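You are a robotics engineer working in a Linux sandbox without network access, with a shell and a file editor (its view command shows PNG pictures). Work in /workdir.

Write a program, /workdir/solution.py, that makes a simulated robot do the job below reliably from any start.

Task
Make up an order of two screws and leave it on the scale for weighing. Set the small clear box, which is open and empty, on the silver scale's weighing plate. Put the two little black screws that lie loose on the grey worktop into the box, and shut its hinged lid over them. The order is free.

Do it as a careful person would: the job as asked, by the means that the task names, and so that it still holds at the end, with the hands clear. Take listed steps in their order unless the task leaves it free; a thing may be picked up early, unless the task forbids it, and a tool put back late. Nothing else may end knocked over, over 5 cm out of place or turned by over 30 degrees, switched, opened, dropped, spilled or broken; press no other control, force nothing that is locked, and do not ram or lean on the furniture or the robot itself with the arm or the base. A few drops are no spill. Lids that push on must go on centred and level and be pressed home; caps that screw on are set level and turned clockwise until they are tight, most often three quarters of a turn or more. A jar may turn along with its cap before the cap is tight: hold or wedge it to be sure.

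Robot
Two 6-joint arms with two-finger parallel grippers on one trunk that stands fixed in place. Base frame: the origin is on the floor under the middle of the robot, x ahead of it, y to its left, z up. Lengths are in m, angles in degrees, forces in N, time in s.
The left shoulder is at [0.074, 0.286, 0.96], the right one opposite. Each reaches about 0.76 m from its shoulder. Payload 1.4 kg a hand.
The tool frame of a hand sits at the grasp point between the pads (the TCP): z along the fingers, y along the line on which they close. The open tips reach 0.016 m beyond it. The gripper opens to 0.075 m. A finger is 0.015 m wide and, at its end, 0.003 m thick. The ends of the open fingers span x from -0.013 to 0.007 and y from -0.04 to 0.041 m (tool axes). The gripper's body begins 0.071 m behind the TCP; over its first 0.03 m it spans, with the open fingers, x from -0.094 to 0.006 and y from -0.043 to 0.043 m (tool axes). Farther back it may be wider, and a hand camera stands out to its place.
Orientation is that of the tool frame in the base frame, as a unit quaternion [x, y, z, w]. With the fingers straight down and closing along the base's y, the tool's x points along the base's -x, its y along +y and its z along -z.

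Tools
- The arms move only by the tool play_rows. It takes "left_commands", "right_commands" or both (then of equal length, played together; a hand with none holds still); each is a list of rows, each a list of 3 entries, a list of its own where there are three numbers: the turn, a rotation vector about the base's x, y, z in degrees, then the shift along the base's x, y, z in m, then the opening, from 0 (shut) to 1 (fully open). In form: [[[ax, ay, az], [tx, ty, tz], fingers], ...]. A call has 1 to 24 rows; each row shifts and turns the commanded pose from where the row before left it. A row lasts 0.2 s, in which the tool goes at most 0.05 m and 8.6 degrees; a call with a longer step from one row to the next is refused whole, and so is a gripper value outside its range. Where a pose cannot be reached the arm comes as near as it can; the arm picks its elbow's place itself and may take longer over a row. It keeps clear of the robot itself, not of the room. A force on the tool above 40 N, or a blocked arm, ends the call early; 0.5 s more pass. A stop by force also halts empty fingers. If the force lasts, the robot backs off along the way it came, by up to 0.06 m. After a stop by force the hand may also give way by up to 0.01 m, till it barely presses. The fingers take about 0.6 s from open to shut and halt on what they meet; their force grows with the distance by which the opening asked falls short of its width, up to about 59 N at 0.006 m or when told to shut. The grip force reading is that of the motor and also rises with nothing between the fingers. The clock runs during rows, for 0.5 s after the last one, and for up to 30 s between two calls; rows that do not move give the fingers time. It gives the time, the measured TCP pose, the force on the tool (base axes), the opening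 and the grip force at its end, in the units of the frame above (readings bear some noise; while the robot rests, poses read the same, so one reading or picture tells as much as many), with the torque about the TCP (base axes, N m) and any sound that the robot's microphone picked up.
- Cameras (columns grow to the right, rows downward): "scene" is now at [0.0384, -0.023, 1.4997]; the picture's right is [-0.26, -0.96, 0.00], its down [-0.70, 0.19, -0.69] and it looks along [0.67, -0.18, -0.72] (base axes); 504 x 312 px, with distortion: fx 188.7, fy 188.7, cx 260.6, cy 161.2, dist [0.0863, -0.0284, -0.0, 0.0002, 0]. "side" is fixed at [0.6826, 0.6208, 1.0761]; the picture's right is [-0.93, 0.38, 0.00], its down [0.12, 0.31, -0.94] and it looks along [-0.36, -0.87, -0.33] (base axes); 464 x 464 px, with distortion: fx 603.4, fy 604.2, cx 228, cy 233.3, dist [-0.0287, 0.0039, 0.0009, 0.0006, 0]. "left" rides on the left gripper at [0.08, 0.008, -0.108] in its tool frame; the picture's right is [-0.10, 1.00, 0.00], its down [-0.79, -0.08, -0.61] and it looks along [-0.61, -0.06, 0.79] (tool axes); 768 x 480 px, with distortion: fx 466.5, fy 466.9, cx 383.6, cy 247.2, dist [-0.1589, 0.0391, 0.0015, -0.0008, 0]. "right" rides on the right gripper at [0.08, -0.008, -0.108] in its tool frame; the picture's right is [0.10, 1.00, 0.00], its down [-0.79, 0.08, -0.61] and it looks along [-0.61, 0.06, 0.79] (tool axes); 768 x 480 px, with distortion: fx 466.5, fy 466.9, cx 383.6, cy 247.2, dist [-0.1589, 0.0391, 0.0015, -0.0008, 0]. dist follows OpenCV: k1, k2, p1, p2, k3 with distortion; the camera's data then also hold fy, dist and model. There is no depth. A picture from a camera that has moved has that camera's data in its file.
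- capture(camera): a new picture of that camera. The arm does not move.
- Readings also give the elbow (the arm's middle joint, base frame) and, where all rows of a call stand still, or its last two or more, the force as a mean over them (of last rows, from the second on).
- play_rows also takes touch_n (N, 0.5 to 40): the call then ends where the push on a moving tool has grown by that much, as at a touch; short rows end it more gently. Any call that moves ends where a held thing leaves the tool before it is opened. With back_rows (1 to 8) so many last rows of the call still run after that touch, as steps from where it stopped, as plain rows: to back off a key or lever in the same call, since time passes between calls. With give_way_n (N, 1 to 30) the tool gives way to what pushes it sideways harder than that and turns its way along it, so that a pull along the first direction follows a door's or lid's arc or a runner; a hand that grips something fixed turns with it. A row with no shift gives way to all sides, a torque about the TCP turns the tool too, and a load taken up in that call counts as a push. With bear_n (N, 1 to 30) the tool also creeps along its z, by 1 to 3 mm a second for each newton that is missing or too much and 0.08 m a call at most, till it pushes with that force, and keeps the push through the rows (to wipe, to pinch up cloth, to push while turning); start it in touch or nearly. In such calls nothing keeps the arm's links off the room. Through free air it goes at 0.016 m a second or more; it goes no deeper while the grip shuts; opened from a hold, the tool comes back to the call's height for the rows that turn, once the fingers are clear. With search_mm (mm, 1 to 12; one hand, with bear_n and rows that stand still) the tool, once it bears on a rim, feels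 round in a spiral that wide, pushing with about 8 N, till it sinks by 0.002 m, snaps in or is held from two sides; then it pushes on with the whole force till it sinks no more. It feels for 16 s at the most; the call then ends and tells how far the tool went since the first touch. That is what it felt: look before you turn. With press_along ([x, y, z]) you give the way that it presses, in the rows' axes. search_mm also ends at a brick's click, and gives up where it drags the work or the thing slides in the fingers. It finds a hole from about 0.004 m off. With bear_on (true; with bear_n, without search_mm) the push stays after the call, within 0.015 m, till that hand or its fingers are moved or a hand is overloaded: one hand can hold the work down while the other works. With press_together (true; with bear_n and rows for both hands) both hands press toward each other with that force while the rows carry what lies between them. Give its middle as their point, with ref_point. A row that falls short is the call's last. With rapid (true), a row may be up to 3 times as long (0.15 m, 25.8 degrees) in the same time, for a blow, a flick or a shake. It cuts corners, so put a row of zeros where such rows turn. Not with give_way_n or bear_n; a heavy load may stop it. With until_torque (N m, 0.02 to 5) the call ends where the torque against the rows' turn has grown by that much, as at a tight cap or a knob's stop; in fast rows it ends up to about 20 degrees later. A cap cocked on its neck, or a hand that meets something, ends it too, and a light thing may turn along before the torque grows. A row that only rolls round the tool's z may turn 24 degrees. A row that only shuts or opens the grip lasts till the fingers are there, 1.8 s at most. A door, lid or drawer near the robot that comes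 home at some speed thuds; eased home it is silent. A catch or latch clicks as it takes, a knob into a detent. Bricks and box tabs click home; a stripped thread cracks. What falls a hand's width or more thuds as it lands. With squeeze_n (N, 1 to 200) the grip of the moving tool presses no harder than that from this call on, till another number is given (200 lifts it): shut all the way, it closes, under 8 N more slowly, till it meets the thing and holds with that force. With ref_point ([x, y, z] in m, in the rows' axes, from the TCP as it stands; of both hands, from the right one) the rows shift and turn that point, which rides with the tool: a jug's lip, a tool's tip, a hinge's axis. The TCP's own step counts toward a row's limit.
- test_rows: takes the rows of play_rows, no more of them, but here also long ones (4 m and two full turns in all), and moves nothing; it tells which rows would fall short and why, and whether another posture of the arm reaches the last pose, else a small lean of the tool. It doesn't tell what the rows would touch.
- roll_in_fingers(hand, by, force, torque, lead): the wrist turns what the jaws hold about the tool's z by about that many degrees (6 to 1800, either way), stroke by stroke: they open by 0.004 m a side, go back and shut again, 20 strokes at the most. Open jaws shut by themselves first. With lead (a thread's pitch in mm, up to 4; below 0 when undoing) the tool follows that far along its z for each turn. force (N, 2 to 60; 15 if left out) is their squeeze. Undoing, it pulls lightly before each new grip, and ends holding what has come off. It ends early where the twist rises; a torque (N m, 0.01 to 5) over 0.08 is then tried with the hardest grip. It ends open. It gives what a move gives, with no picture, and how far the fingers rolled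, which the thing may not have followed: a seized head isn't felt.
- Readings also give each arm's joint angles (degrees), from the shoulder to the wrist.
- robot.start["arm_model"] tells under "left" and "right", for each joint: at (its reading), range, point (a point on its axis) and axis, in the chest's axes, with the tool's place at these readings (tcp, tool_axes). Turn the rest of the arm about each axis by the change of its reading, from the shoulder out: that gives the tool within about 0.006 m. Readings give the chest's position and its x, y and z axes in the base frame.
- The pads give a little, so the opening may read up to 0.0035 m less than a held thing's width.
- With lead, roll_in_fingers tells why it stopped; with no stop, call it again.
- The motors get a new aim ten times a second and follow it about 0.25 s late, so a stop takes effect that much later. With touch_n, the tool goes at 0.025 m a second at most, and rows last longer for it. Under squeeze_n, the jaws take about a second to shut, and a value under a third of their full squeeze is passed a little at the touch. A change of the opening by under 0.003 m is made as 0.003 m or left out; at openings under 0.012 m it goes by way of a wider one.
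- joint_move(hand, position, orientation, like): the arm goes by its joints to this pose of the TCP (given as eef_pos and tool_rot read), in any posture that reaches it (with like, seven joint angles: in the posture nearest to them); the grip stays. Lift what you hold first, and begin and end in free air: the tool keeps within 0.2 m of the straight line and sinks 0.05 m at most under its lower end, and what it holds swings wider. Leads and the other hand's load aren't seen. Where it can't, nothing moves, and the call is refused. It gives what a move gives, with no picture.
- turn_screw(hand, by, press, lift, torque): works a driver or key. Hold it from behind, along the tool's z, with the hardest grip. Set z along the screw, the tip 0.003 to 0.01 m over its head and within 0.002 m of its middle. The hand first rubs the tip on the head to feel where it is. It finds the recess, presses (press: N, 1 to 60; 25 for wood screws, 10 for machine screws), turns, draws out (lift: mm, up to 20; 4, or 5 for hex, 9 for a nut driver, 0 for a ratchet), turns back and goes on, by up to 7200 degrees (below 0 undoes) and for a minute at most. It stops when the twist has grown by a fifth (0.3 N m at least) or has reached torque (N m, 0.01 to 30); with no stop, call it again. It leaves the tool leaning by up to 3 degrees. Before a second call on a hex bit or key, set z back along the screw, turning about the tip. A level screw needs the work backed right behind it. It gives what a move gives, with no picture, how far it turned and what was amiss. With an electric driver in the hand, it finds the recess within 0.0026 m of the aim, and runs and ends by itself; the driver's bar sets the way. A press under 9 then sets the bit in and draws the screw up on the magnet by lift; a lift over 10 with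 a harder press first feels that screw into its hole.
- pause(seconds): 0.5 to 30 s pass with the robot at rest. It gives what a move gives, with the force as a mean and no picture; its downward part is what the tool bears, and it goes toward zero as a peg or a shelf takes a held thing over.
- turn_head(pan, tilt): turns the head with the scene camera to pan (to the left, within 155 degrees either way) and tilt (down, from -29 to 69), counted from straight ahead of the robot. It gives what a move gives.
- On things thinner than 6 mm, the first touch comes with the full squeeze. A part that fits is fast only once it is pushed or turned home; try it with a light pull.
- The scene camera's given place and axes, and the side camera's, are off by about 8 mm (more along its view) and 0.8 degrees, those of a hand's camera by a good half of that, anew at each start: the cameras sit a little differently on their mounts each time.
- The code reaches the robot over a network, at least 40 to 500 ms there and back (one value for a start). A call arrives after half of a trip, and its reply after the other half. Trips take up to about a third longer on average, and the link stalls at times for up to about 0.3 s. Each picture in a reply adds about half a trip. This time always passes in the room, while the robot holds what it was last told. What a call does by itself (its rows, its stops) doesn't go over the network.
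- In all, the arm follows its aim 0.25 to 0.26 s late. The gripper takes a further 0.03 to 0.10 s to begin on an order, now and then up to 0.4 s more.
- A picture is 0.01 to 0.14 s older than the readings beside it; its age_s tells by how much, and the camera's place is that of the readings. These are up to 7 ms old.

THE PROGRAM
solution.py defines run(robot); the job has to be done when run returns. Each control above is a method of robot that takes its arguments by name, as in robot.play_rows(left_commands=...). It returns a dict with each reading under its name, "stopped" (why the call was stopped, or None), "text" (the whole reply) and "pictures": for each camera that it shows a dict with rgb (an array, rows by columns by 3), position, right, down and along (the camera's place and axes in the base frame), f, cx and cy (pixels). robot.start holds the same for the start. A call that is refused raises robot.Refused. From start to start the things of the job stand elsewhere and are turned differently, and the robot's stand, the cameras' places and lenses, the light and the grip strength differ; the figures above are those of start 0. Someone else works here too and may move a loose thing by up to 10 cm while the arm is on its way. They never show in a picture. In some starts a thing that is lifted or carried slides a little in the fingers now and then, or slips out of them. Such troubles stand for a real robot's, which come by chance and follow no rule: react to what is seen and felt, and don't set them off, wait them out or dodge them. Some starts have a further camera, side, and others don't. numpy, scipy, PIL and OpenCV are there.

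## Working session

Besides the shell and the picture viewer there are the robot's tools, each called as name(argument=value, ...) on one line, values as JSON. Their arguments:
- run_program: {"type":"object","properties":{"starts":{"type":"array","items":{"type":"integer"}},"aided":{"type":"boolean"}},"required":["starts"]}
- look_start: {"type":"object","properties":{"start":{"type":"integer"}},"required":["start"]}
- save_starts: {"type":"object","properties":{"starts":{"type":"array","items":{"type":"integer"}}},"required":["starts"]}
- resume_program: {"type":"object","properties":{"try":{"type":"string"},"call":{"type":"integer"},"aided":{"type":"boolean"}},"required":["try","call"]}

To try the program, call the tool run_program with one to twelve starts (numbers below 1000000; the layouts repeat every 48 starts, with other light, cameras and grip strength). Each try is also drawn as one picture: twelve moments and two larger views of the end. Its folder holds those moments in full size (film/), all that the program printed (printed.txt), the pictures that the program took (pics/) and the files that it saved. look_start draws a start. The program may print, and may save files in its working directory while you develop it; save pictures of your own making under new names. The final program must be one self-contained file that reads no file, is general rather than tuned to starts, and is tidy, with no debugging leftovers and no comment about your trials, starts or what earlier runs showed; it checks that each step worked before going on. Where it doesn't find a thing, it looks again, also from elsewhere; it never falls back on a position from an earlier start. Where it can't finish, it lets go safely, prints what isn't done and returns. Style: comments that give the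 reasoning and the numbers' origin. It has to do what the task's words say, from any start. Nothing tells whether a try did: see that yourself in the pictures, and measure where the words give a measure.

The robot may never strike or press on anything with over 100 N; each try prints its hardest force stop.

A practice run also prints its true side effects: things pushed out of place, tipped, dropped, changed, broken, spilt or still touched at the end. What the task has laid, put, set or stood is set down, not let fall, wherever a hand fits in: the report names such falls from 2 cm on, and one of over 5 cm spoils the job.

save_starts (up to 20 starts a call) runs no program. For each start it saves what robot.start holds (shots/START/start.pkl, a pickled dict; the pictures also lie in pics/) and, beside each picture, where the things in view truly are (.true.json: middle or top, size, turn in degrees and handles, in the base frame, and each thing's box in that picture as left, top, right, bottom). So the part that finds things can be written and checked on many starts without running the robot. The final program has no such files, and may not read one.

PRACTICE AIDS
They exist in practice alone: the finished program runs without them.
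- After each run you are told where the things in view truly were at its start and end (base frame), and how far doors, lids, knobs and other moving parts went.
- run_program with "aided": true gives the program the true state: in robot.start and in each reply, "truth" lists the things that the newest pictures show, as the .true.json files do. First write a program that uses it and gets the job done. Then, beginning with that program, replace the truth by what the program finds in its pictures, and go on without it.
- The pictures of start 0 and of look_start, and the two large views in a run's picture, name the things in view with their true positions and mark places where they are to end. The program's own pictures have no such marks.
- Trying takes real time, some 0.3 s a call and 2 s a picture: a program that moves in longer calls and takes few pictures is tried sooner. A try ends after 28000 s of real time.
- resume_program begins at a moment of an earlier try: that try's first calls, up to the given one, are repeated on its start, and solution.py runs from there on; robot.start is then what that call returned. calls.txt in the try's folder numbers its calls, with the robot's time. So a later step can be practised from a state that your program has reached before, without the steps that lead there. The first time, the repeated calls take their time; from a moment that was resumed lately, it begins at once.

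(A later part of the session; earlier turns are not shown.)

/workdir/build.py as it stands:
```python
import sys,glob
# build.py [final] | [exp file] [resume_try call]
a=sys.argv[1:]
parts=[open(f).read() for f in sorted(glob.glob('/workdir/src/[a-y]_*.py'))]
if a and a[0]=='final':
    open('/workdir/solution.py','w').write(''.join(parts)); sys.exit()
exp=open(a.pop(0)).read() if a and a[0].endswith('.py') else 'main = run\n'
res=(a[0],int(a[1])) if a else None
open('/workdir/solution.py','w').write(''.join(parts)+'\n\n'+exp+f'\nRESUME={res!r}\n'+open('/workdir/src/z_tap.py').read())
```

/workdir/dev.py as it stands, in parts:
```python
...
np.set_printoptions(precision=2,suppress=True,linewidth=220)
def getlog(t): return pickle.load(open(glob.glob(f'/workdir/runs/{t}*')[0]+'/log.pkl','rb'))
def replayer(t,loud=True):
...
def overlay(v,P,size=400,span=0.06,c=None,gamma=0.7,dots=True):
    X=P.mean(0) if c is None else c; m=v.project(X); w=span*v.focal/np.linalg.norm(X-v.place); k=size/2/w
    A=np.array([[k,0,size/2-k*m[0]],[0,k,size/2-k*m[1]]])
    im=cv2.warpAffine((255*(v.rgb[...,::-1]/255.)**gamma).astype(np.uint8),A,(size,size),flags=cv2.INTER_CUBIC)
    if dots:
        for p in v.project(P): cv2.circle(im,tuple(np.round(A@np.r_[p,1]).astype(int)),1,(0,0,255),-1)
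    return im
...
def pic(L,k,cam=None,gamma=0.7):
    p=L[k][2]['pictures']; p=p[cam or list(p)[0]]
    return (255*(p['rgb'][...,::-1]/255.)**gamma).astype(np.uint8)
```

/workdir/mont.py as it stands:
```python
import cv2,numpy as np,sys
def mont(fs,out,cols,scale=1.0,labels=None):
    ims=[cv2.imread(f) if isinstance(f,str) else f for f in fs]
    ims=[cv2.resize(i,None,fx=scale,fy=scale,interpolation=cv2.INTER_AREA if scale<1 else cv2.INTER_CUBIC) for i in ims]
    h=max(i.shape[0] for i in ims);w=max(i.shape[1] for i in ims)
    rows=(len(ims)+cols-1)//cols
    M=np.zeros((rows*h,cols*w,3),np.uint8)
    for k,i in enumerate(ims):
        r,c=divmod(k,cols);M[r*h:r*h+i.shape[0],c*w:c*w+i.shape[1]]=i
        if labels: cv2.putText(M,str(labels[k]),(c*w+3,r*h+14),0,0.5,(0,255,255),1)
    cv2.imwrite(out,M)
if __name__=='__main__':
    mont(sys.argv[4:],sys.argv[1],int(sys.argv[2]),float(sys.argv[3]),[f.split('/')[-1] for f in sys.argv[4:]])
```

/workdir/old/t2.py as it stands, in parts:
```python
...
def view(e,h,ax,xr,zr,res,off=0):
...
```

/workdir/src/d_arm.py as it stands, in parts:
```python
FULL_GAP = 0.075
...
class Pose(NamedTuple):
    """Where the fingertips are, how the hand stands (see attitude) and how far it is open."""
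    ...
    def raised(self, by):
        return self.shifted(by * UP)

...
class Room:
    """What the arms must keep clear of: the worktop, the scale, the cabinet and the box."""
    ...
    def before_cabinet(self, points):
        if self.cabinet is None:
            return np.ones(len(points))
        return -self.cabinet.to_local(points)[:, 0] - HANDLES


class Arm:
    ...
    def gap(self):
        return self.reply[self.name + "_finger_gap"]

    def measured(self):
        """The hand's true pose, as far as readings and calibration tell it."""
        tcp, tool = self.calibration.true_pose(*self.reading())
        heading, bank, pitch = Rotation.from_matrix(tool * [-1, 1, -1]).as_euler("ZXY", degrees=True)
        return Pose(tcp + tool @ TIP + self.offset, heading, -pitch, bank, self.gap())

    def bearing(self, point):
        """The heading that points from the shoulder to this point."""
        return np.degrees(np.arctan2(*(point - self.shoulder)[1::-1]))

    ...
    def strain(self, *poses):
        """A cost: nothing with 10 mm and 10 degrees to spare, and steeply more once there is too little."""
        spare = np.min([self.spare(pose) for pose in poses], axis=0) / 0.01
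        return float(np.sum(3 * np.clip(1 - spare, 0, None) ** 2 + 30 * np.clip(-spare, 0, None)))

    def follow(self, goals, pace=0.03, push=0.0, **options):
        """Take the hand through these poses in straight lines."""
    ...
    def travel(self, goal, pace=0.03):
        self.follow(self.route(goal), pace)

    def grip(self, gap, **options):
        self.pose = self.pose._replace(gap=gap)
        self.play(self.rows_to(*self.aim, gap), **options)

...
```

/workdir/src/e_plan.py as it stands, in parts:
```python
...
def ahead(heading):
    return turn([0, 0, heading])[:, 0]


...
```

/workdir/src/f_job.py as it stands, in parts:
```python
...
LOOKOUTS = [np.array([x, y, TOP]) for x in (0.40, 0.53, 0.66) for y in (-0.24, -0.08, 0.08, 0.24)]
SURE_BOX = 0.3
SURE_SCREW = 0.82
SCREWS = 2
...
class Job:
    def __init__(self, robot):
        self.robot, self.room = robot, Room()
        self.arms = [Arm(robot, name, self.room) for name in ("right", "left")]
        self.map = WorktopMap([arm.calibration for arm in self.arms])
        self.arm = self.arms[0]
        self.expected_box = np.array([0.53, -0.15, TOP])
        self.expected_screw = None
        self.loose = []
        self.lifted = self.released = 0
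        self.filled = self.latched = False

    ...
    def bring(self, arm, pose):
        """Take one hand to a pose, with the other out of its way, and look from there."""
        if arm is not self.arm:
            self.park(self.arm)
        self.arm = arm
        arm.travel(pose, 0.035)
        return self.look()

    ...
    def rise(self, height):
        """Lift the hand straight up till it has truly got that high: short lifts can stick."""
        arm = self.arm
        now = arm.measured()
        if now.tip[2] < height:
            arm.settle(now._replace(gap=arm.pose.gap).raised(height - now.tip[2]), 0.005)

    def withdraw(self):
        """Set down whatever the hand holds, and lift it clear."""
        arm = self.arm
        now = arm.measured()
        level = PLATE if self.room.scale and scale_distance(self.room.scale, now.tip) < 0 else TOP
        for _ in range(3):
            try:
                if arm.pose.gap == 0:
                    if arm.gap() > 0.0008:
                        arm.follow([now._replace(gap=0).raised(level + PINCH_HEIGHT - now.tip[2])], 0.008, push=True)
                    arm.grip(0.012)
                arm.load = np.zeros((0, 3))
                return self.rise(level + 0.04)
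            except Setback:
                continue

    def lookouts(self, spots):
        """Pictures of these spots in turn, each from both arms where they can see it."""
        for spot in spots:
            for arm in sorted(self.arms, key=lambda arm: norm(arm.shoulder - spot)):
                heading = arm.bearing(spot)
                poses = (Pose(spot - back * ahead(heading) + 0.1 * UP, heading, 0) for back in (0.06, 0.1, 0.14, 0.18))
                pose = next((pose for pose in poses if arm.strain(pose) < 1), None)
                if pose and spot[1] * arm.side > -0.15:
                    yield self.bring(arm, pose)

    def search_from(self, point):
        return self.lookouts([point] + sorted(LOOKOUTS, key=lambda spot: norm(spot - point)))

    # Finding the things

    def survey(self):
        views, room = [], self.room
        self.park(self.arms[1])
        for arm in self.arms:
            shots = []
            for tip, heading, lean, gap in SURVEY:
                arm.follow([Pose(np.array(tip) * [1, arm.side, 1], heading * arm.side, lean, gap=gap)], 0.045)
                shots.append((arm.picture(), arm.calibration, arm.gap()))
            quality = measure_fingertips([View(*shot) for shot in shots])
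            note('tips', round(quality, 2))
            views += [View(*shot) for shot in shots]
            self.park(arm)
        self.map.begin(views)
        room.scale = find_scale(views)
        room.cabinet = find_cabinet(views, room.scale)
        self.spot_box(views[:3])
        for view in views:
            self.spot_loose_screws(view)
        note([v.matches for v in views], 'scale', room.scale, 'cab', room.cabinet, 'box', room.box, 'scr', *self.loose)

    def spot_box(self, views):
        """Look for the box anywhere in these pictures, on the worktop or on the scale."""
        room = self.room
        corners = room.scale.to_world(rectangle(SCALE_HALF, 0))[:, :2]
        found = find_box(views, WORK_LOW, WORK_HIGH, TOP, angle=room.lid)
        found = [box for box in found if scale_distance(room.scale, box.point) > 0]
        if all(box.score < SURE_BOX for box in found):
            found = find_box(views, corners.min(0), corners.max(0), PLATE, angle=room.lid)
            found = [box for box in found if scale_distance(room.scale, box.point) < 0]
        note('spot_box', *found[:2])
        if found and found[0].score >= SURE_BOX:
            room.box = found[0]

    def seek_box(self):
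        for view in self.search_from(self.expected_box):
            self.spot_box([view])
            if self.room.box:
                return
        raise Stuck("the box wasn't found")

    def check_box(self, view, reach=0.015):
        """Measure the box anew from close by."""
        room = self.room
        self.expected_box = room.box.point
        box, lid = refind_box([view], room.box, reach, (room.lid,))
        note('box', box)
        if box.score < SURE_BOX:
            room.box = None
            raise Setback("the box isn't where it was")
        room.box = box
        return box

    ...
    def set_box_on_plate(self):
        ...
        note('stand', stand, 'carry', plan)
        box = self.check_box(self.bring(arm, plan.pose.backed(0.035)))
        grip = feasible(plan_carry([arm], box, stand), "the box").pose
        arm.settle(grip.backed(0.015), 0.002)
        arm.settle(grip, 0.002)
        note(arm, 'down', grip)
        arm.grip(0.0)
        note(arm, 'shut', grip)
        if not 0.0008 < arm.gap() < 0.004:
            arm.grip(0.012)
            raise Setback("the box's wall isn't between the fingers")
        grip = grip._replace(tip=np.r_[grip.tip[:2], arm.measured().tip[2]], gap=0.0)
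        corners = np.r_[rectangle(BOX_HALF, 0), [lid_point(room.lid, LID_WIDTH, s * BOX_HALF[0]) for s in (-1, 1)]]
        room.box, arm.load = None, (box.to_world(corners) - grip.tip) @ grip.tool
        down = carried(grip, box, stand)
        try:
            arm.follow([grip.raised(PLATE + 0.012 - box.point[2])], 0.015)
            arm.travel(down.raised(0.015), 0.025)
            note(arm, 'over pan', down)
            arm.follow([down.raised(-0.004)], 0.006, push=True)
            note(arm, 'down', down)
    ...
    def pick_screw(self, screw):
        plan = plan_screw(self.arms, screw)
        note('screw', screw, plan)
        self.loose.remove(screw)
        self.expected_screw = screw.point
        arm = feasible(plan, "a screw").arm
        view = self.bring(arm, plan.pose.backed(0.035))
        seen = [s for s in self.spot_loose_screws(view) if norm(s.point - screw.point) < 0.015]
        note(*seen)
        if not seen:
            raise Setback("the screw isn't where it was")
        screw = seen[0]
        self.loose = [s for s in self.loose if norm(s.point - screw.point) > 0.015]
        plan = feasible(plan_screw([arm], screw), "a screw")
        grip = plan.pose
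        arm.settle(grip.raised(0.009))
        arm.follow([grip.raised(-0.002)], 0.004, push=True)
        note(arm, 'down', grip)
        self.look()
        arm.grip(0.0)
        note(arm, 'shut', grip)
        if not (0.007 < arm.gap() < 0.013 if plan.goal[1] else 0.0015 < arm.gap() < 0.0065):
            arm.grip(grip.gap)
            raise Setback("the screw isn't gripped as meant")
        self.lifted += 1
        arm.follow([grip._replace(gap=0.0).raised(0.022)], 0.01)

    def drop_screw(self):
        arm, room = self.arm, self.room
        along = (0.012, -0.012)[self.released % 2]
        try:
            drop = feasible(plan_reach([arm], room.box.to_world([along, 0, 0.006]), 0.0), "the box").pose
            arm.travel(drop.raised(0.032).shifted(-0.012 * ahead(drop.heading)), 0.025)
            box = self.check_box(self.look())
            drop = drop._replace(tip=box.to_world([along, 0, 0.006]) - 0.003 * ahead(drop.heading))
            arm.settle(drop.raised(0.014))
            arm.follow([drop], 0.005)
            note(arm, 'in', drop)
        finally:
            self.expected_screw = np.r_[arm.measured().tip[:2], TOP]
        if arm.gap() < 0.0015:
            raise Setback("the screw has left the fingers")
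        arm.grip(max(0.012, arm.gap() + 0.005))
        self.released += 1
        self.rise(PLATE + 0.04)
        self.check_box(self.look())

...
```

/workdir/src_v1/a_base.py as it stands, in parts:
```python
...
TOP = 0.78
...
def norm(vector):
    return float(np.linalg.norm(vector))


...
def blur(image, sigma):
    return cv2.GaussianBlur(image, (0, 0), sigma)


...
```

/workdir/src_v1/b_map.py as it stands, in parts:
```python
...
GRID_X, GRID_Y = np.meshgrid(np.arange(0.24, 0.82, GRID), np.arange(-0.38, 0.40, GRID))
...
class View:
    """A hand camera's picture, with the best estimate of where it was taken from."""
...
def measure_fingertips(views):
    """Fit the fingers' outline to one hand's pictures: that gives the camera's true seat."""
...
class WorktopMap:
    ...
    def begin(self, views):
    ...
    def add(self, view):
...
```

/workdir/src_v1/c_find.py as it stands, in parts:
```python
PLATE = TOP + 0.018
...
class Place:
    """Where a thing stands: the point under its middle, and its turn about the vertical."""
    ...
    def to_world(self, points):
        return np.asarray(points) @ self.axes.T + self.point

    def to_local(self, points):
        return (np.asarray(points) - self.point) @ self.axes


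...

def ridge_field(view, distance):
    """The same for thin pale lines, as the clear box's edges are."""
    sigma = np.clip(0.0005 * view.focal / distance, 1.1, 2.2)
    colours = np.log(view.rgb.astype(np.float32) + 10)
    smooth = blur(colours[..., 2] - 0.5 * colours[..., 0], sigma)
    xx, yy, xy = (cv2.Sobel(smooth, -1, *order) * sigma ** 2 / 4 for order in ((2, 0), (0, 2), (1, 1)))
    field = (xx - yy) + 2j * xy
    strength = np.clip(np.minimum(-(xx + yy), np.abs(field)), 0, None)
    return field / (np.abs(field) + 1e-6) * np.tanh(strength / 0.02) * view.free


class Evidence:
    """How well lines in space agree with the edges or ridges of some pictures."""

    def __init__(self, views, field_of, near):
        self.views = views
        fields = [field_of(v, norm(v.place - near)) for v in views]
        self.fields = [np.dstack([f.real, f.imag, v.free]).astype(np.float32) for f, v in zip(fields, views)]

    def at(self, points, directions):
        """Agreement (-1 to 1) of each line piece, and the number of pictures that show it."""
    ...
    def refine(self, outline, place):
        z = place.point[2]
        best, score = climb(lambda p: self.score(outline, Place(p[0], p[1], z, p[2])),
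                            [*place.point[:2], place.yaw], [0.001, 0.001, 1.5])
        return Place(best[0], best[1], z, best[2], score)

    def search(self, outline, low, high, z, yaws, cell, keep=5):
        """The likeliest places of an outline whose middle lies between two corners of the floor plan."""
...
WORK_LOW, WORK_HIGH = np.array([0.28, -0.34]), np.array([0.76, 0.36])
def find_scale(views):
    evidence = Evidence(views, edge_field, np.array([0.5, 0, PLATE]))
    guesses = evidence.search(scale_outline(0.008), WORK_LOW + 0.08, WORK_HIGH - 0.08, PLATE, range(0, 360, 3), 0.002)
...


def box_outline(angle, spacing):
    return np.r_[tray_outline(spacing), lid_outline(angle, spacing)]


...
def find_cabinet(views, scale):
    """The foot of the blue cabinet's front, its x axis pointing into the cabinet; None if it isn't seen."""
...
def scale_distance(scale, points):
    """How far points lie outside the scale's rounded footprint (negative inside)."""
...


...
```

```bash
cd /workdir && cut -c1-260 runs/018_start3/notes.txt; echo; cut -c1-200 runs/018_start42/notes.txt | head -60
```

```text
#7 tips 0.94 
#14 tips 0.8 
#15 spot_box (0.6959,0.1057,88.8; 0.31) (0.5945,-0.0914,78.1; 0.31) 
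#15 [444, 466, 592, 592, 323, 821] scale (0.5065,0.1060,-0.5; 0.63) cab (0.6880,-0.0060,-0.5; 137.00) box (0.6959,0.1057,88.8; 0.31) scr (0.4738,-0.1320,-120.0; 0.96) (0.5556,0.2559,80.0; 0.95) 

#7 tips 0.9 
#14 tips 0.84 
#15 spot_box (0.6023,-0.1825,32.9; 0.51) (0.6023,-0.1825,-147.4; 0.32) 
#15 [905, 460, 1057, 977, 426, 1101] scale (0.5150,0.0101,0.5; 0.64) cab (0.6510,0.0000,0.0; 215.00) box (0.6023,-0.1825,32.9; 0.51) scr (0.4950,-0.2396,-180.0; 0.92) (0.4124,0.2435,85.0; 0.94) 
#15 stand (0.5330,0.0102,15.0; 0.00) carry <11.8 right [ 596. -206.  786.] h33 l45 b0 > 
#17 look r 216 [-0.4 -0.3 -0. ] box [0.512, -0.129, 0.785] y-2 t0 | scr [0.489, -0.237, 0.783] y180 | scr [0.407, 0.243, 0.783] y89 | lid 150.0
#17 box (0.6135,-0.1960,62.4; 0.05) 
#17 SETBACK the box isn't where it was box [0.512, -0.129, 0.785] y-2 t0 | scr [0.489, -0.237, 0.783] y180 | scr [0.407, 0.243, 0.783] y89 | lid 150.0
#20 look r 467 [-0.7 -0.2  0.3] box [0.512, -0.129, 0.785] y-2 t0 | scr [0.489, -0.237, 0.783] y180 | scr [0.407, 0.243, 0.783] y89 | lid 150.0
#20 spot_box (0.5234,0.0920,-178.9; 0.23) (0.5077,0.0917,-179.0; 0.23) 
#22 look r 329 [-0.3 -0.2  0.6] box [0.512, -0.129, 0.785] y-2 t0 | scr [0.489, -0.237, 0.783] y180 | scr [0.407, 0.243, 0.783] y89 | lid 150.0
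#22 spot_box (0.4307,-0.0744,-179.9; 0.18) (0.5859,0.0925,-171.3; 0.15) 
#24 look r 427 [-0.1 -0.1  0.4] box [0.512, -0.129, 0.785] y-2 t0 | scr [0.489, -0.237, 0.783] y180 | scr [0.407, 0.243, 0.783] y89 | lid 150.0
#24 spot_box (0.5190,-0.1307,-2.9; 0.30) (0.5191,-0.1302,178.3; 0.23) 
#24 stand (0.5330,0.0102,15.0; 0.00) carry <1.6 right [ 515. -147.  786.] h-3 l28 b0 > 
#26 look r 178 [-1.5  0.2 -0.3] box [0.512, -0.129, 0.785] y-2 t0 | scr [0.489, -0.237, 0.783] y180 | scr [0.407, 0.243, 0.783] y89 | lid 150.0
#26 box (0.5187,-0.1305,-1.8; 0.56) 
#31 down [0.2 0.8 0.1] F [5.4, 2.0, -1.7] gap 0.0196 0.2 
#32 shut [0.3 1.2 0.1] F [4.6, 1.3, -1.2] gap 0.0018 54.4 
#34 over pan [ 1.5 -0.  15.1] F [-1.3, -1.0, 0.4] gap 0.0018 54.2 
#35 down [2.1 1.9 0.2] F [-2.4, -1.9, 2.5] gap 0.0018 54.4 
#38 look r 150 [-0.2 -0.3 -0.1] box [0.529, 0.015, 0.803] y15 t0 | scr [0.489, -0.237, 0.783] y180 | scr [0.407, 0.243, 0.783] y89 | lid 150.0
#38 box (0.5361,0.0142,15.4; 0.70) 
#38 screw (0.4950,-0.2396,-180.0; 0.92) <1.4 right [ 494. -240.  780.] h-0 l20 b0 (0, False)> 
#40 look r 220 [-1.2  0.7  0.4] box [0.529, 0.015, 0.803] y15 t0 | scr [0.489, -0.237, 0.783] y180 | scr [0.407, 0.243, 0.783] y89 | lid 150.0
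#40 (0.4951,-0.2394,-180.0; 0.91) 
#42 down [2.4 0.2 1.7] F [1.5, 0.3, 3.9] gap 0.0196 0.1 
#43 look r 155 [-1.6  1.   1.2] box [0.529, 0.015, 0.803] y15 t0 | scr [0.489, -0.237, 0.783] y180 | scr [0.407, 0.243, 0.783] y89 | lid 150.0
#44 shut [3.3 1.1 2.6] F [0.7, 0.3, 3.5] gap 0.004 54.2 
#47 look r 185 [ 0.1 -0.9  0.8] box [0.529, 0.015, 0.803] y15 t0 | scr [0.531, 0.01, 0.835] y-146 | scr [0.407, 0.243, 0.783] y89 | lid 150.0
#47 box (0.5359,0.0143,15.5; 0.61) 
#49 in [1.3 1.2 1.1] F [-7.8, -5.8, 1.9] gap 0.004 53.6 
#52 look r 164 [ 0.  -1.1 -0.1] box [0.529, 0.015, 0.803] y15 t0 | scr [0.539, 0.017, 0.805] y-145 | scr [0.407, 0.243, 0.783] y89 | lid 150.0
#52 box (0.5361,0.0144,16.0; 0.65) 
#52 screw (0.4124,0.2435,85.0; 0.94) <1.2 left [413. 245. 780.] h-95 l20 b0 (0, False)> 
#55 look l 255 [-0.   2.2 -0.1] box [0.529, 0.015, 0.803] y15 t0 | scr [0.539, 0.017, 0.805] y-145 | scr [0.407, 0.243, 0.783] y89 | lid 150.0
#55 (0.4131,0.2439,90.0; 0.91) 
#61 down [-0.8  0.   1.7] F [-5.5, 0.1, 4.0] gap 0.0198 0.1 
#62 look l 177 [-0.7  2.5  0.3] box [0.529, 0.015, 0.803] y15 t0 | scr [0.539, 0.017, 0.805] y-145 | scr [0.407, 0.243, 0.783] y89 | lid 150.0
#63 shut [-1.2  0.3  2.1] F [-2.8, -0.1, 3.6] gap 0.004 54.0 
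#66 look l 269 [0.3 0.9 0. ] box [0.529, 0.015, 0.803] y15 t0 | scr [0.539, 0.017, 0.805] y-145 | scr [0.512, 0.016, 0.834] y145 | lid 150.0
#66 box (0.5361,0.0137,15.1; 0.28) 
#66 SETBACK the box isn't where it was box [0.529, 0.015, 0.803] y15 t0 | scr [0.539, 0.017, 0.805] y-145 | scr [0.512, 0.016, 0.834] y145 | lid 150.0
#71 look l 515 [-1.2 -0.3 -0.2] box [0.53, 0.017, 0.803] y20 t0 | scr [0.537, 0.02, 0.805] y-137 | scr [0.51, 0.015, 0.805] y153 | lid 150.0
#71 spot_box (0.5369,0.0165,18.9; 0.30) (0.5401,0.0207,26.7; 0.18) 
#73 look l 486 [0.9 0.8 0.7] box [0.53, 0.017, 0.803] y20 t0 | scr [0.537, 0.02, 0.805] y-137 | scr [0.51, 0.015, 0.805] y153 | lid 150.0
#76 look r 484 [ 0.4 -0.8  1.1] box [0.53, 0.017, 0.803] y20 t0 | scr [0.537, 0.02, 0.805] y-137 | scr [0.51, 0.015, 0.805] y153 | lid 150.0
#79 look l 532 [0.1 0.8 0.8] box [0.53, 0.017, 0.803] y20 t0 | scr [0.537, 0.02, 0.805] y-137 | scr [0.51, 0.015, 0.805] y153 | lid 150.0
#82 look r 386 [ 0.1 -0.5  0.9] box [0.53, 0.017, 0.803] y20 t0 | scr [0.537, 0.02, 0.805] y-137 | scr [0.51, 0.015, 0.805] y153 | lid 150.0
#84 look r 469 [-0.9  0.6  1.3] box [0.53, 0.017, 0.803] y20 t0 | scr [0.537, 0.02, 0.805] y-137 | scr [0.51, 0.015, 0.805] y153 | lid 150.0
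#87 look l 309 [ 0.1  1.3 -0.4] box [0.53, 0.017, 0.803] y20 t0 | scr [0.537, 0.02, 0.805] y-137 | scr [0.51, 0.015, 0.805] y153 | lid 150.0
#87 screw (0.3819,-0.0110,120.0; 0.83) <1.6 left [381. -10. 780.] h-60 l20 b0 (0, False)> 
#89 look l 133 [ 0.1  3.9 -2.6] box [0.53, 0.017, 0.803] y20 t0 | scr [0.537, 0.02, 0.805] y-137 | scr [0.51, 0.015, 0.805] y153 | lid 150.0
#89 
#89 SETBACK the screw isn't where it was box [0.53, 0.017, 0.803] y20 t0 | scr [0.537, 0.02, 0.805] y-137 | scr [0.51, 0.015, 0.805] y153 | lid 150.0
#93 look r 362 [ 0.1 -0.6  0.6] box [0.53, 0.017, 0.803] y20 t0 | scr [0.537, 0.02, 0.805] y-137 | scr [0.51, 0.015, 0.805] y153 | lid 150.0
#96 look l 275 [-0.5  1.8 -0.6] box [0.53, 0.017, 0.803] y20 t0 | scr [0.537, 0.02, 0.805] y-137 | scr [0.51, 0.015, 0.805] y153 | lid 150.0
#99 look r 337 [-0.3 -0.9  1. ] box [0.53, 0.017, 0.803] y20 t0 | scr [0.537, 0.02, 0.805] y-137 | scr [0.51, 0.015, 0.805] y153 | lid 150.0
#102 look l 246 [-0.7  1.2 -1. ] box [0.53, 0.017, 0.803] y20 t0 | scr [0.537, 0.02, 0.805] y-137 | scr [0.51, 0.015, 0.805] y153 | lid 150.0
#104 look l 322 [-2.2  0.8 -0.5] box [0.53, 0.017, 0.803] y20 t0 | scr [0.537, 0.02, 0.805] y-137 | scr [0.51, 0.015, 0.805] y153 | lid 150.0
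```

```bash
cd /workdir && python3 -c "
exec(open('dev.py').read())
A=getlog('018_start42'); B=getlog('018_start3')
ks=[k for k,e in enumerate(B) if e[0]=='capture'][:3]
mont([pic(A,k) for k in (20,22,24,66,71,87)]+[pic(B,k) for k in ks],'v/a.png',3,0.62,[20,22,24,66,71,87]+ks)"
```

```text
(no output)
```

View /workdir/v/a.png

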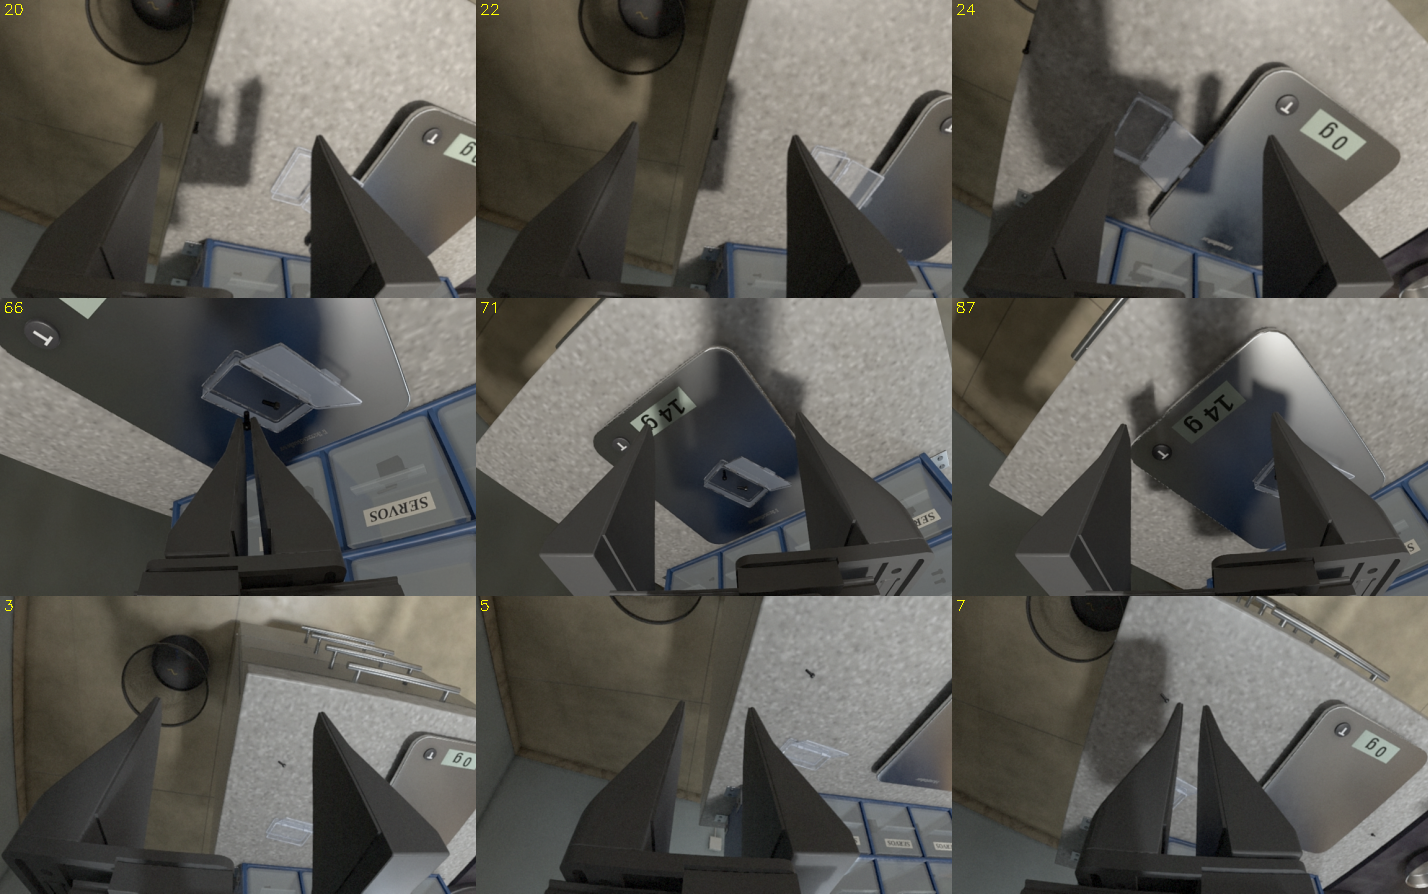

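```bash
cd /workdir && cat > mkviews.py <<'EOF'
# rebuild the views of aided tries (pose-adjusted), with the truth beside each; cached in v/views/
exec(open('/workdir/dev.py').read())
class Fake:
    def __init__(s,st): s.start=st
def build(t):
    L=getlog(t); j=Job(Fake(L[0][2])); arms={a.name:a for a in j.arms}; shots=[]; gap={}
    for k,(n,kw,r) in enumerate(L):
        for h in arms:
            if h+'_finger_gap' in r: gap[h]=r[h+'_finger_gap']
        if n=='capture' and kw['camera'] in arms: h=kw['camera']; shots.append((k,h,(r['pictures'][h],arms[h].calibration,gap[h]),r.get('truth')))
    for part in (shots[:3],shots[3:6]): measure_fingertips([View(*s[2]) for s in part])
    V=[View(*s[2]) for s in shots[:6]]; j.map.begin(V)
    scale=find_scale(V); cab=find_cabinet(V,scale)
    for s in shots[6:]: v=View(*s[2]); j.map.add(v); V.append(v)
    T0=[t for s in shots[:6] for t in s[3] or [] if t['name']=='kitchen scale'][0]
    true=Place(*T0['centre'][:2],PLATE,T0['yaw']+90)
    conv=lambda c,z,yaw:Place(*scale.to_world(true.to_local([*c[:2],PLATE]))[:2],z,yaw+scale.yaw-true.yaw)
    out=[]
    for v,s in zip(V,shots):
        g=lambda n:[t for t in s[3] if t['name']==n]
        b=g('clear screw box'); lid=g('screw box lid')
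        box=conv(b[0]['centre'],TOP if b[0]['centre'][2]<0.79 else PLATE,b[0]['yaw']) if b and b[0]['centre'][2]<0.806 and b[0]['tilt']<5 else None
        scr=[conv(t['centre'],t['centre'][2]-0.003,t['yaw']) for t in g('motor screw') if t['centre'][2]<0.85]
        d=dict(v.__dict__); d.pop('calibration'); d.pop('speckle'); d.pop('grey'); d['worktop']=np.packbits(d['worktop']); d.pop('seen')
        out.append(dict(t=t,k=s[0],hand=s[1],view=d,box=box and (*box.point,box.yaw),lid=lid[0]['now'] if lid else None,scr=[(*p.point,p.yaw) for p in scr],scale=(*scale.point,scale.yaw),cab=cab and (*cab.point,cab.yaw)))
    pickle.dump(out,open(f'/workdir/v/views/{t}.pkl','wb'))
def load(pattern='*'):
    for f in sorted(glob.glob(f'/workdir/v/views/{pattern}.pkl')):
        for e in pickle.load(open(f,'rb')):
            v=View.__new__(View); v.__dict__.update(e['view']); v.grey=np.log(v.rgb.astype(np.float32).mean(2)+8)
            v.worktop=np.unpackbits(v.worktop)[:GRID_X.size].reshape(GRID_X.shape)>0
            e['view']=v
            for k in('box','scale','cab'): e[k]=e[k] and Place(*e[k])
            e['scr']=[Place(*s) for s in e['scr']]
            yield e
if __name__=='__main__' and sys.argv[0].endswith('mkviews.py'):
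    os.makedirs('/workdir/v/views',exist_ok=True)
    for p in sys.argv[1:]:
        for d in sorted(glob.glob(f'/workdir/runs/{p}*')):
            t=os.path.basename(d)
            if not os.path.exists(f'/workdir/v/views/{t}.pkl'): build(t+'/' if 0 else t)
EOF
sed -i "s#glob.glob(f'/workdir/runs/{t}\*')\[0\]#sorted(glob.glob(f'/workdir/runs/{t}*'))[0]#" dev.py
(python3 mkviews.py 014 & python3 mkviews.py 018; wait); ls v/views
cat > t10.py <<'EOF'
exec(open('/workdir/mkviews.py').read())
ims=[]
for t,k in (('018_start42',66),('018_start42',24),('018_start42',71),('018_start3',5)):
    e=[e for e in load(t) if e['k']==k][0]; v=e['view']; b=e['box']
    b=Evidence([v],ridge_field,b.point).refine(box_outline(150,0.003),b); print(b.score)
    P=b.to_world(box_outline(150,0.003)[:,:3]); ims.append(overlay(v,P,span=0.055))
    rgb=v.rgb; f=ridge_field(v,norm(v.place-b.point))
    v.rgb=cv2.cvtColor(np.dstack([(np.angle(f)+np.pi)/np.pi*90,np.full(f.shape,255),np.abs(f)*255]).astype(np.uint8),cv2.COLOR_HSV2RGB)
    ims.append(overlay(v,P,span=0.055,dots=False,gamma=1))
mont(ims,'/workdir/v/a.png',4,0.9,list(range(8)))
EOF
python3 t10.py
```

```text
014_start12.pkl
014_start18.pkl
014_start45.pkl
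014_start7.pkl
018_start0.pkl
018_start3.pkl
018_start42.pkl
018_start8.pkl
0.2340100712929765
0.2950627153761236
0.3000085011114789
0.37545055057787735
```

View /workdir/v/a.png

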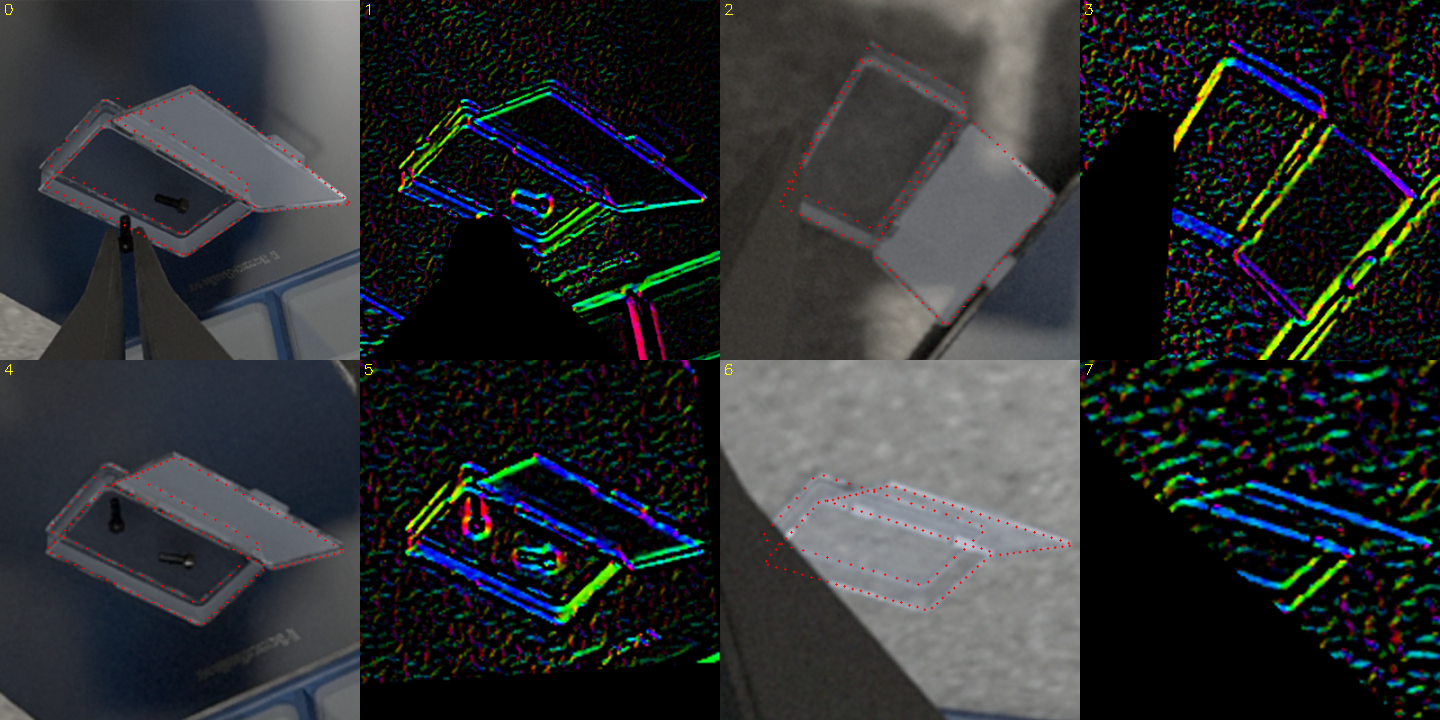

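```bash
cd /workdir && cat > t11.py <<'EOF'
exec(open('/workdir/mkviews.py').read())
def parts(view, distance, lo=1.1, k=0.0005, mix=0.5):
    sigma = np.clip(k * view.focal / distance, lo, 2.2)
    colours = np.log(view.rgb.astype(np.float32) + 10)
    smooth = blur(colours[..., 2] - mix * colours[..., 0], sigma)
    xx, yy, xy = (cv2.Sobel(smooth, -1, *order) * sigma ** 2 / 4 for order in ((2, 0), (0, 2), (1, 1)))
    field = (xx - yy) + 2j * xy
    strength = np.clip(np.minimum(-(xx + yy), np.abs(field)), 0, None)
    slope = (cv2.Sobel(smooth, -1, 1, 0) + 1j * cv2.Sobel(smooth, -1, 0, 1)) * sigma / 8
    return field / (np.abs(field) + 1e-6) * strength, -slope ** 2 / (np.abs(slope) + 1e-6)
def sq(f, s): return f / (np.abs(f) + 1e-6) * np.tanh(np.abs(f) / s)
def mk(we, s, **kw):
    def f(v, d):
        r, e = parts(v, d, **kw); return sq(r + we * e, s) * v.free
    return f
VAR = dict(A=mk(0, 0.02), B=mk(0.5, 0.02), C=mk(0.5, 0.012), D=mk(0.25, 0.012), E=mk(0.25, 0.006), F=mk(0, 0.008))
names = sys.argv[1]; 
for n in names:
    F = VAR[n]; tr, fa, er = [], [], []
    for i, e in enumerate(load(sys.argv[2] if len(sys.argv) > 2 else '*')):
        v, b = e['view'], e['box']
        if b is None or e['lid'] is None or e['lid'] < 145: continue
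        O = box_outline(150, 0.003); ev = Evidence([v], F, b.point)
        vis = ev.at(b.to_world(O[:, :3]), O[:, 3:])[1].mean()
        if vis > 0.8:
            r = ev.refine(O, b); tr.append(r.score); er.append(norm(r.point - b.point) * 1000)
        if i % 7 == 0:
            room = Room(); room.cabinet = e['cab']
            gs = ev.search(box_outline(150, 0.006), WORK_LOW, WORK_HIGH, TOP, range(0, 360, 6), 0.002, 8)
            gs = [ev.refine(O, g) for g in gs if norm((g.point - b.point)[:2]) > 0.06 and room.before_cabinet(g.point[None])[0] > 0]
            if gs: fa.append(max(g.score for g in gs))
    print(n, len(tr), 'true', np.percentile(tr, [0, 5, 15, 50]), 'err', np.percentile(er, [50, 90, 100]), 'false', len(fa), np.percentile(fa, [50, 90, 100]), flush=True)
EOF
(python3 t11.py ABC & python3 t11.py DEF; wait)
```

```text
A 52 true [0.23 0.28 0.4  0.56] err [1.36 2.8  2.89] false 15 [0.27 0.33 0.36]
D 52 true [0.49 0.52 0.58 0.72] err [1.63 2.79 3.1 ] false 14 [0.36 0.39 0.4 ]
E 52 true [0.54 0.57 0.62 0.75] err [1.69 2.76 3.11] false 13 [0.4  0.44 0.45]
B 52 true [0.48 0.52 0.56 0.69] err [1.55 2.8  2.96] false 14 [0.35 0.39 0.42]
F 52 true [0.29 0.31 0.47 0.65] err [1.37 2.84 3.45] false 15 [0.31 0.36 0.38]
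C 52 true [0.53 0.56 0.61 0.73] err [1.68 2.79 3.01] false 13 [0.38 0.44 0.45]
```

```bash
cd /workdir && python3 - <<'EOF'
p='src/c_find.py'; s=open(p).read()
a=s.index('def ridge_field'); b=s.index('class Evidence')
s=s[:a]+'''def ridge_field(view, distance):
    """The same for the clear box, whose edges show as thin bluish lines or, in flat light, as faint steps."""
    sigma = np.clip(0.0005 * view.focal / distance, 1.1, 2.2)
    colours = np.log(view.rgb.astype(np.float32) + 10)
    smooth = blur(colours[..., 2] - 0.5 * colours[..., 0], sigma)
    xx, yy, xy = (cv2.Sobel(smooth, -1, *order) * sigma ** 2 / 4 for order in ((2, 0), (0, 2), (1, 1)))
    bend = (xx - yy) + 2j * xy
    slope = (cv2.Sobel(smooth, -1, 1, 0) + 1j * cv2.Sobel(smooth, -1, 0, 1)) * sigma / 8
    field = bend * np.clip(-(xx + yy) / (np.abs(bend) + 1e-6), 0, 1) - 0.25 * slope ** 2 / (np.abs(slope) + 1e-6)
    return field / (np.abs(field) + 1e-6) * np.tanh(np.abs(field) / 0.012) * view.free


'''+s[b:]
open(p,'w').write(s)

p='src/f_job.py'; s=open(p).read()
s=s.replace("SURE_BOX = 0.3\n","SURE_BOX = 0.45\nSAME_BOX = 0.35\n")
s=s.replace("        if box.score < SURE_BOX:\n            room.box = None","        if box.score < SAME_BOX:\n            room.box = None")
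s=s.replace('''        found = [box for box in found if scale_distance(room.scale, box.point) > 0]
''','''        found = [box for box in found if scale_distance(room.scale, box.point) > 0 < room.before_cabinet(box.point[None])[0]]
''')
s=s.replace('''        if found and found[0].score >= SURE_BOX:
            room.box = found[0]
''','''        if found and found[0].score >= SURE_BOX:
            room.box = found[0]
''')
s=s.replace('''        for view in self.search_from(self.expected_box):
            self.spot_box([view])
''','''        for view in self.search_from(self.expected_box):
            self.spot_box([view])
''')
a=s.index('    def withdraw'); b=s.index('    def search_from')
s=s[:a]+'''    def withdraw(self):
        """Put back whatever the hand holds, and lift it clear."""
        arm = self.arm
        for _ in range(3):
            try:
                if self.taken_from and arm.gap() > 0.0008:
                    arm.travel(self.taken_from.raised(0.015), 0.02)
                    arm.follow([self.taken_from.raised(-0.002)], 0.006, push=True)
                self.let_go()
                return
            except Setback:
                continue

    def let_go(self):
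        """Open just enough to free a screw or the box's wall (wider, the fingers would jam in the box), and rise."""
        arm = self.arm
        if arm.pose.gap == 0:
            arm.grip(max(0.012, arm.gap() + 0.005))
        self.taken_from, arm.load = None, np.zeros((0, 3))
        self.rise(PLATE + 0.04)

    def lookouts(self, spots):
        """Pictures of these spots in turn, each from both arms where they can see it."""
        for spot in spots:
            for arm in sorted(self.arms, key=lambda arm: norm(arm.shoulder - spot)):
                heading = arm.bearing(spot)
                poses = (Pose(np.r_[(spot - back * ahead(heading))[:2], TOP + 0.13], heading, 0, gap=gap)
                         for back, gap in ((0.03, 0.012), (0.06, 0.012), (0.11, FULL_GAP), (0.16, FULL_GAP)))
                pose = next((pose for pose in poses if arm.strain(pose) < 1), None)
                if pose and spot[1] * arm.side > -0.15:
                    yield self.bring(arm, pose)

'''+s[b:]
s=s.replace("        self.expected_screw = None\n","        self.expected_screw = self.taken_from = None\n")
s=s.replace('''        if not 0.0008 < arm.gap() < 0.004:
            arm.grip(0.012)
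''','''        if not 0.0008 < arm.gap() < 0.004:
''')
s=s.replace('''        grip = grip._replace(tip=np.r_[grip.tip[:2], arm.measured().tip[2]], gap=0.0)
''','''        self.taken_from = grip = grip._replace(tip=np.r_[grip.tip[:2], arm.measured().tip[2]], gap=0.0)
''')
s=s.replace('''        arm.grip(0.012)
        room.box, arm.load = stand, np.zeros((0, 3))
        self.rise(PLATE + 0.04)
''','''        room.box = stand
        self.let_go()
''')
s=s.replace('''        self.lifted += 1
        arm.follow([grip._replace(gap=0.0).raised(0.022)], 0.01)''','''        self.lifted += 1
        self.taken_from = grip._replace(gap=0.0)
        arm.follow([self.taken_from.raised(0.022)], 0.01)''')
s=s.replace('''        arm.grip(max(0.012, arm.gap() + 0.005))
        self.released += 1
        self.rise(PLATE + 0.04)
''','''        self.released += 1
        self.let_go()
''')
s=s.replace('''        self.spot_box(views[:3])
''','''        self.spot_box(views[:3])
''')
open(p,'w').write(s)
EOF
python3 build.py
```

```text
(no output)
```

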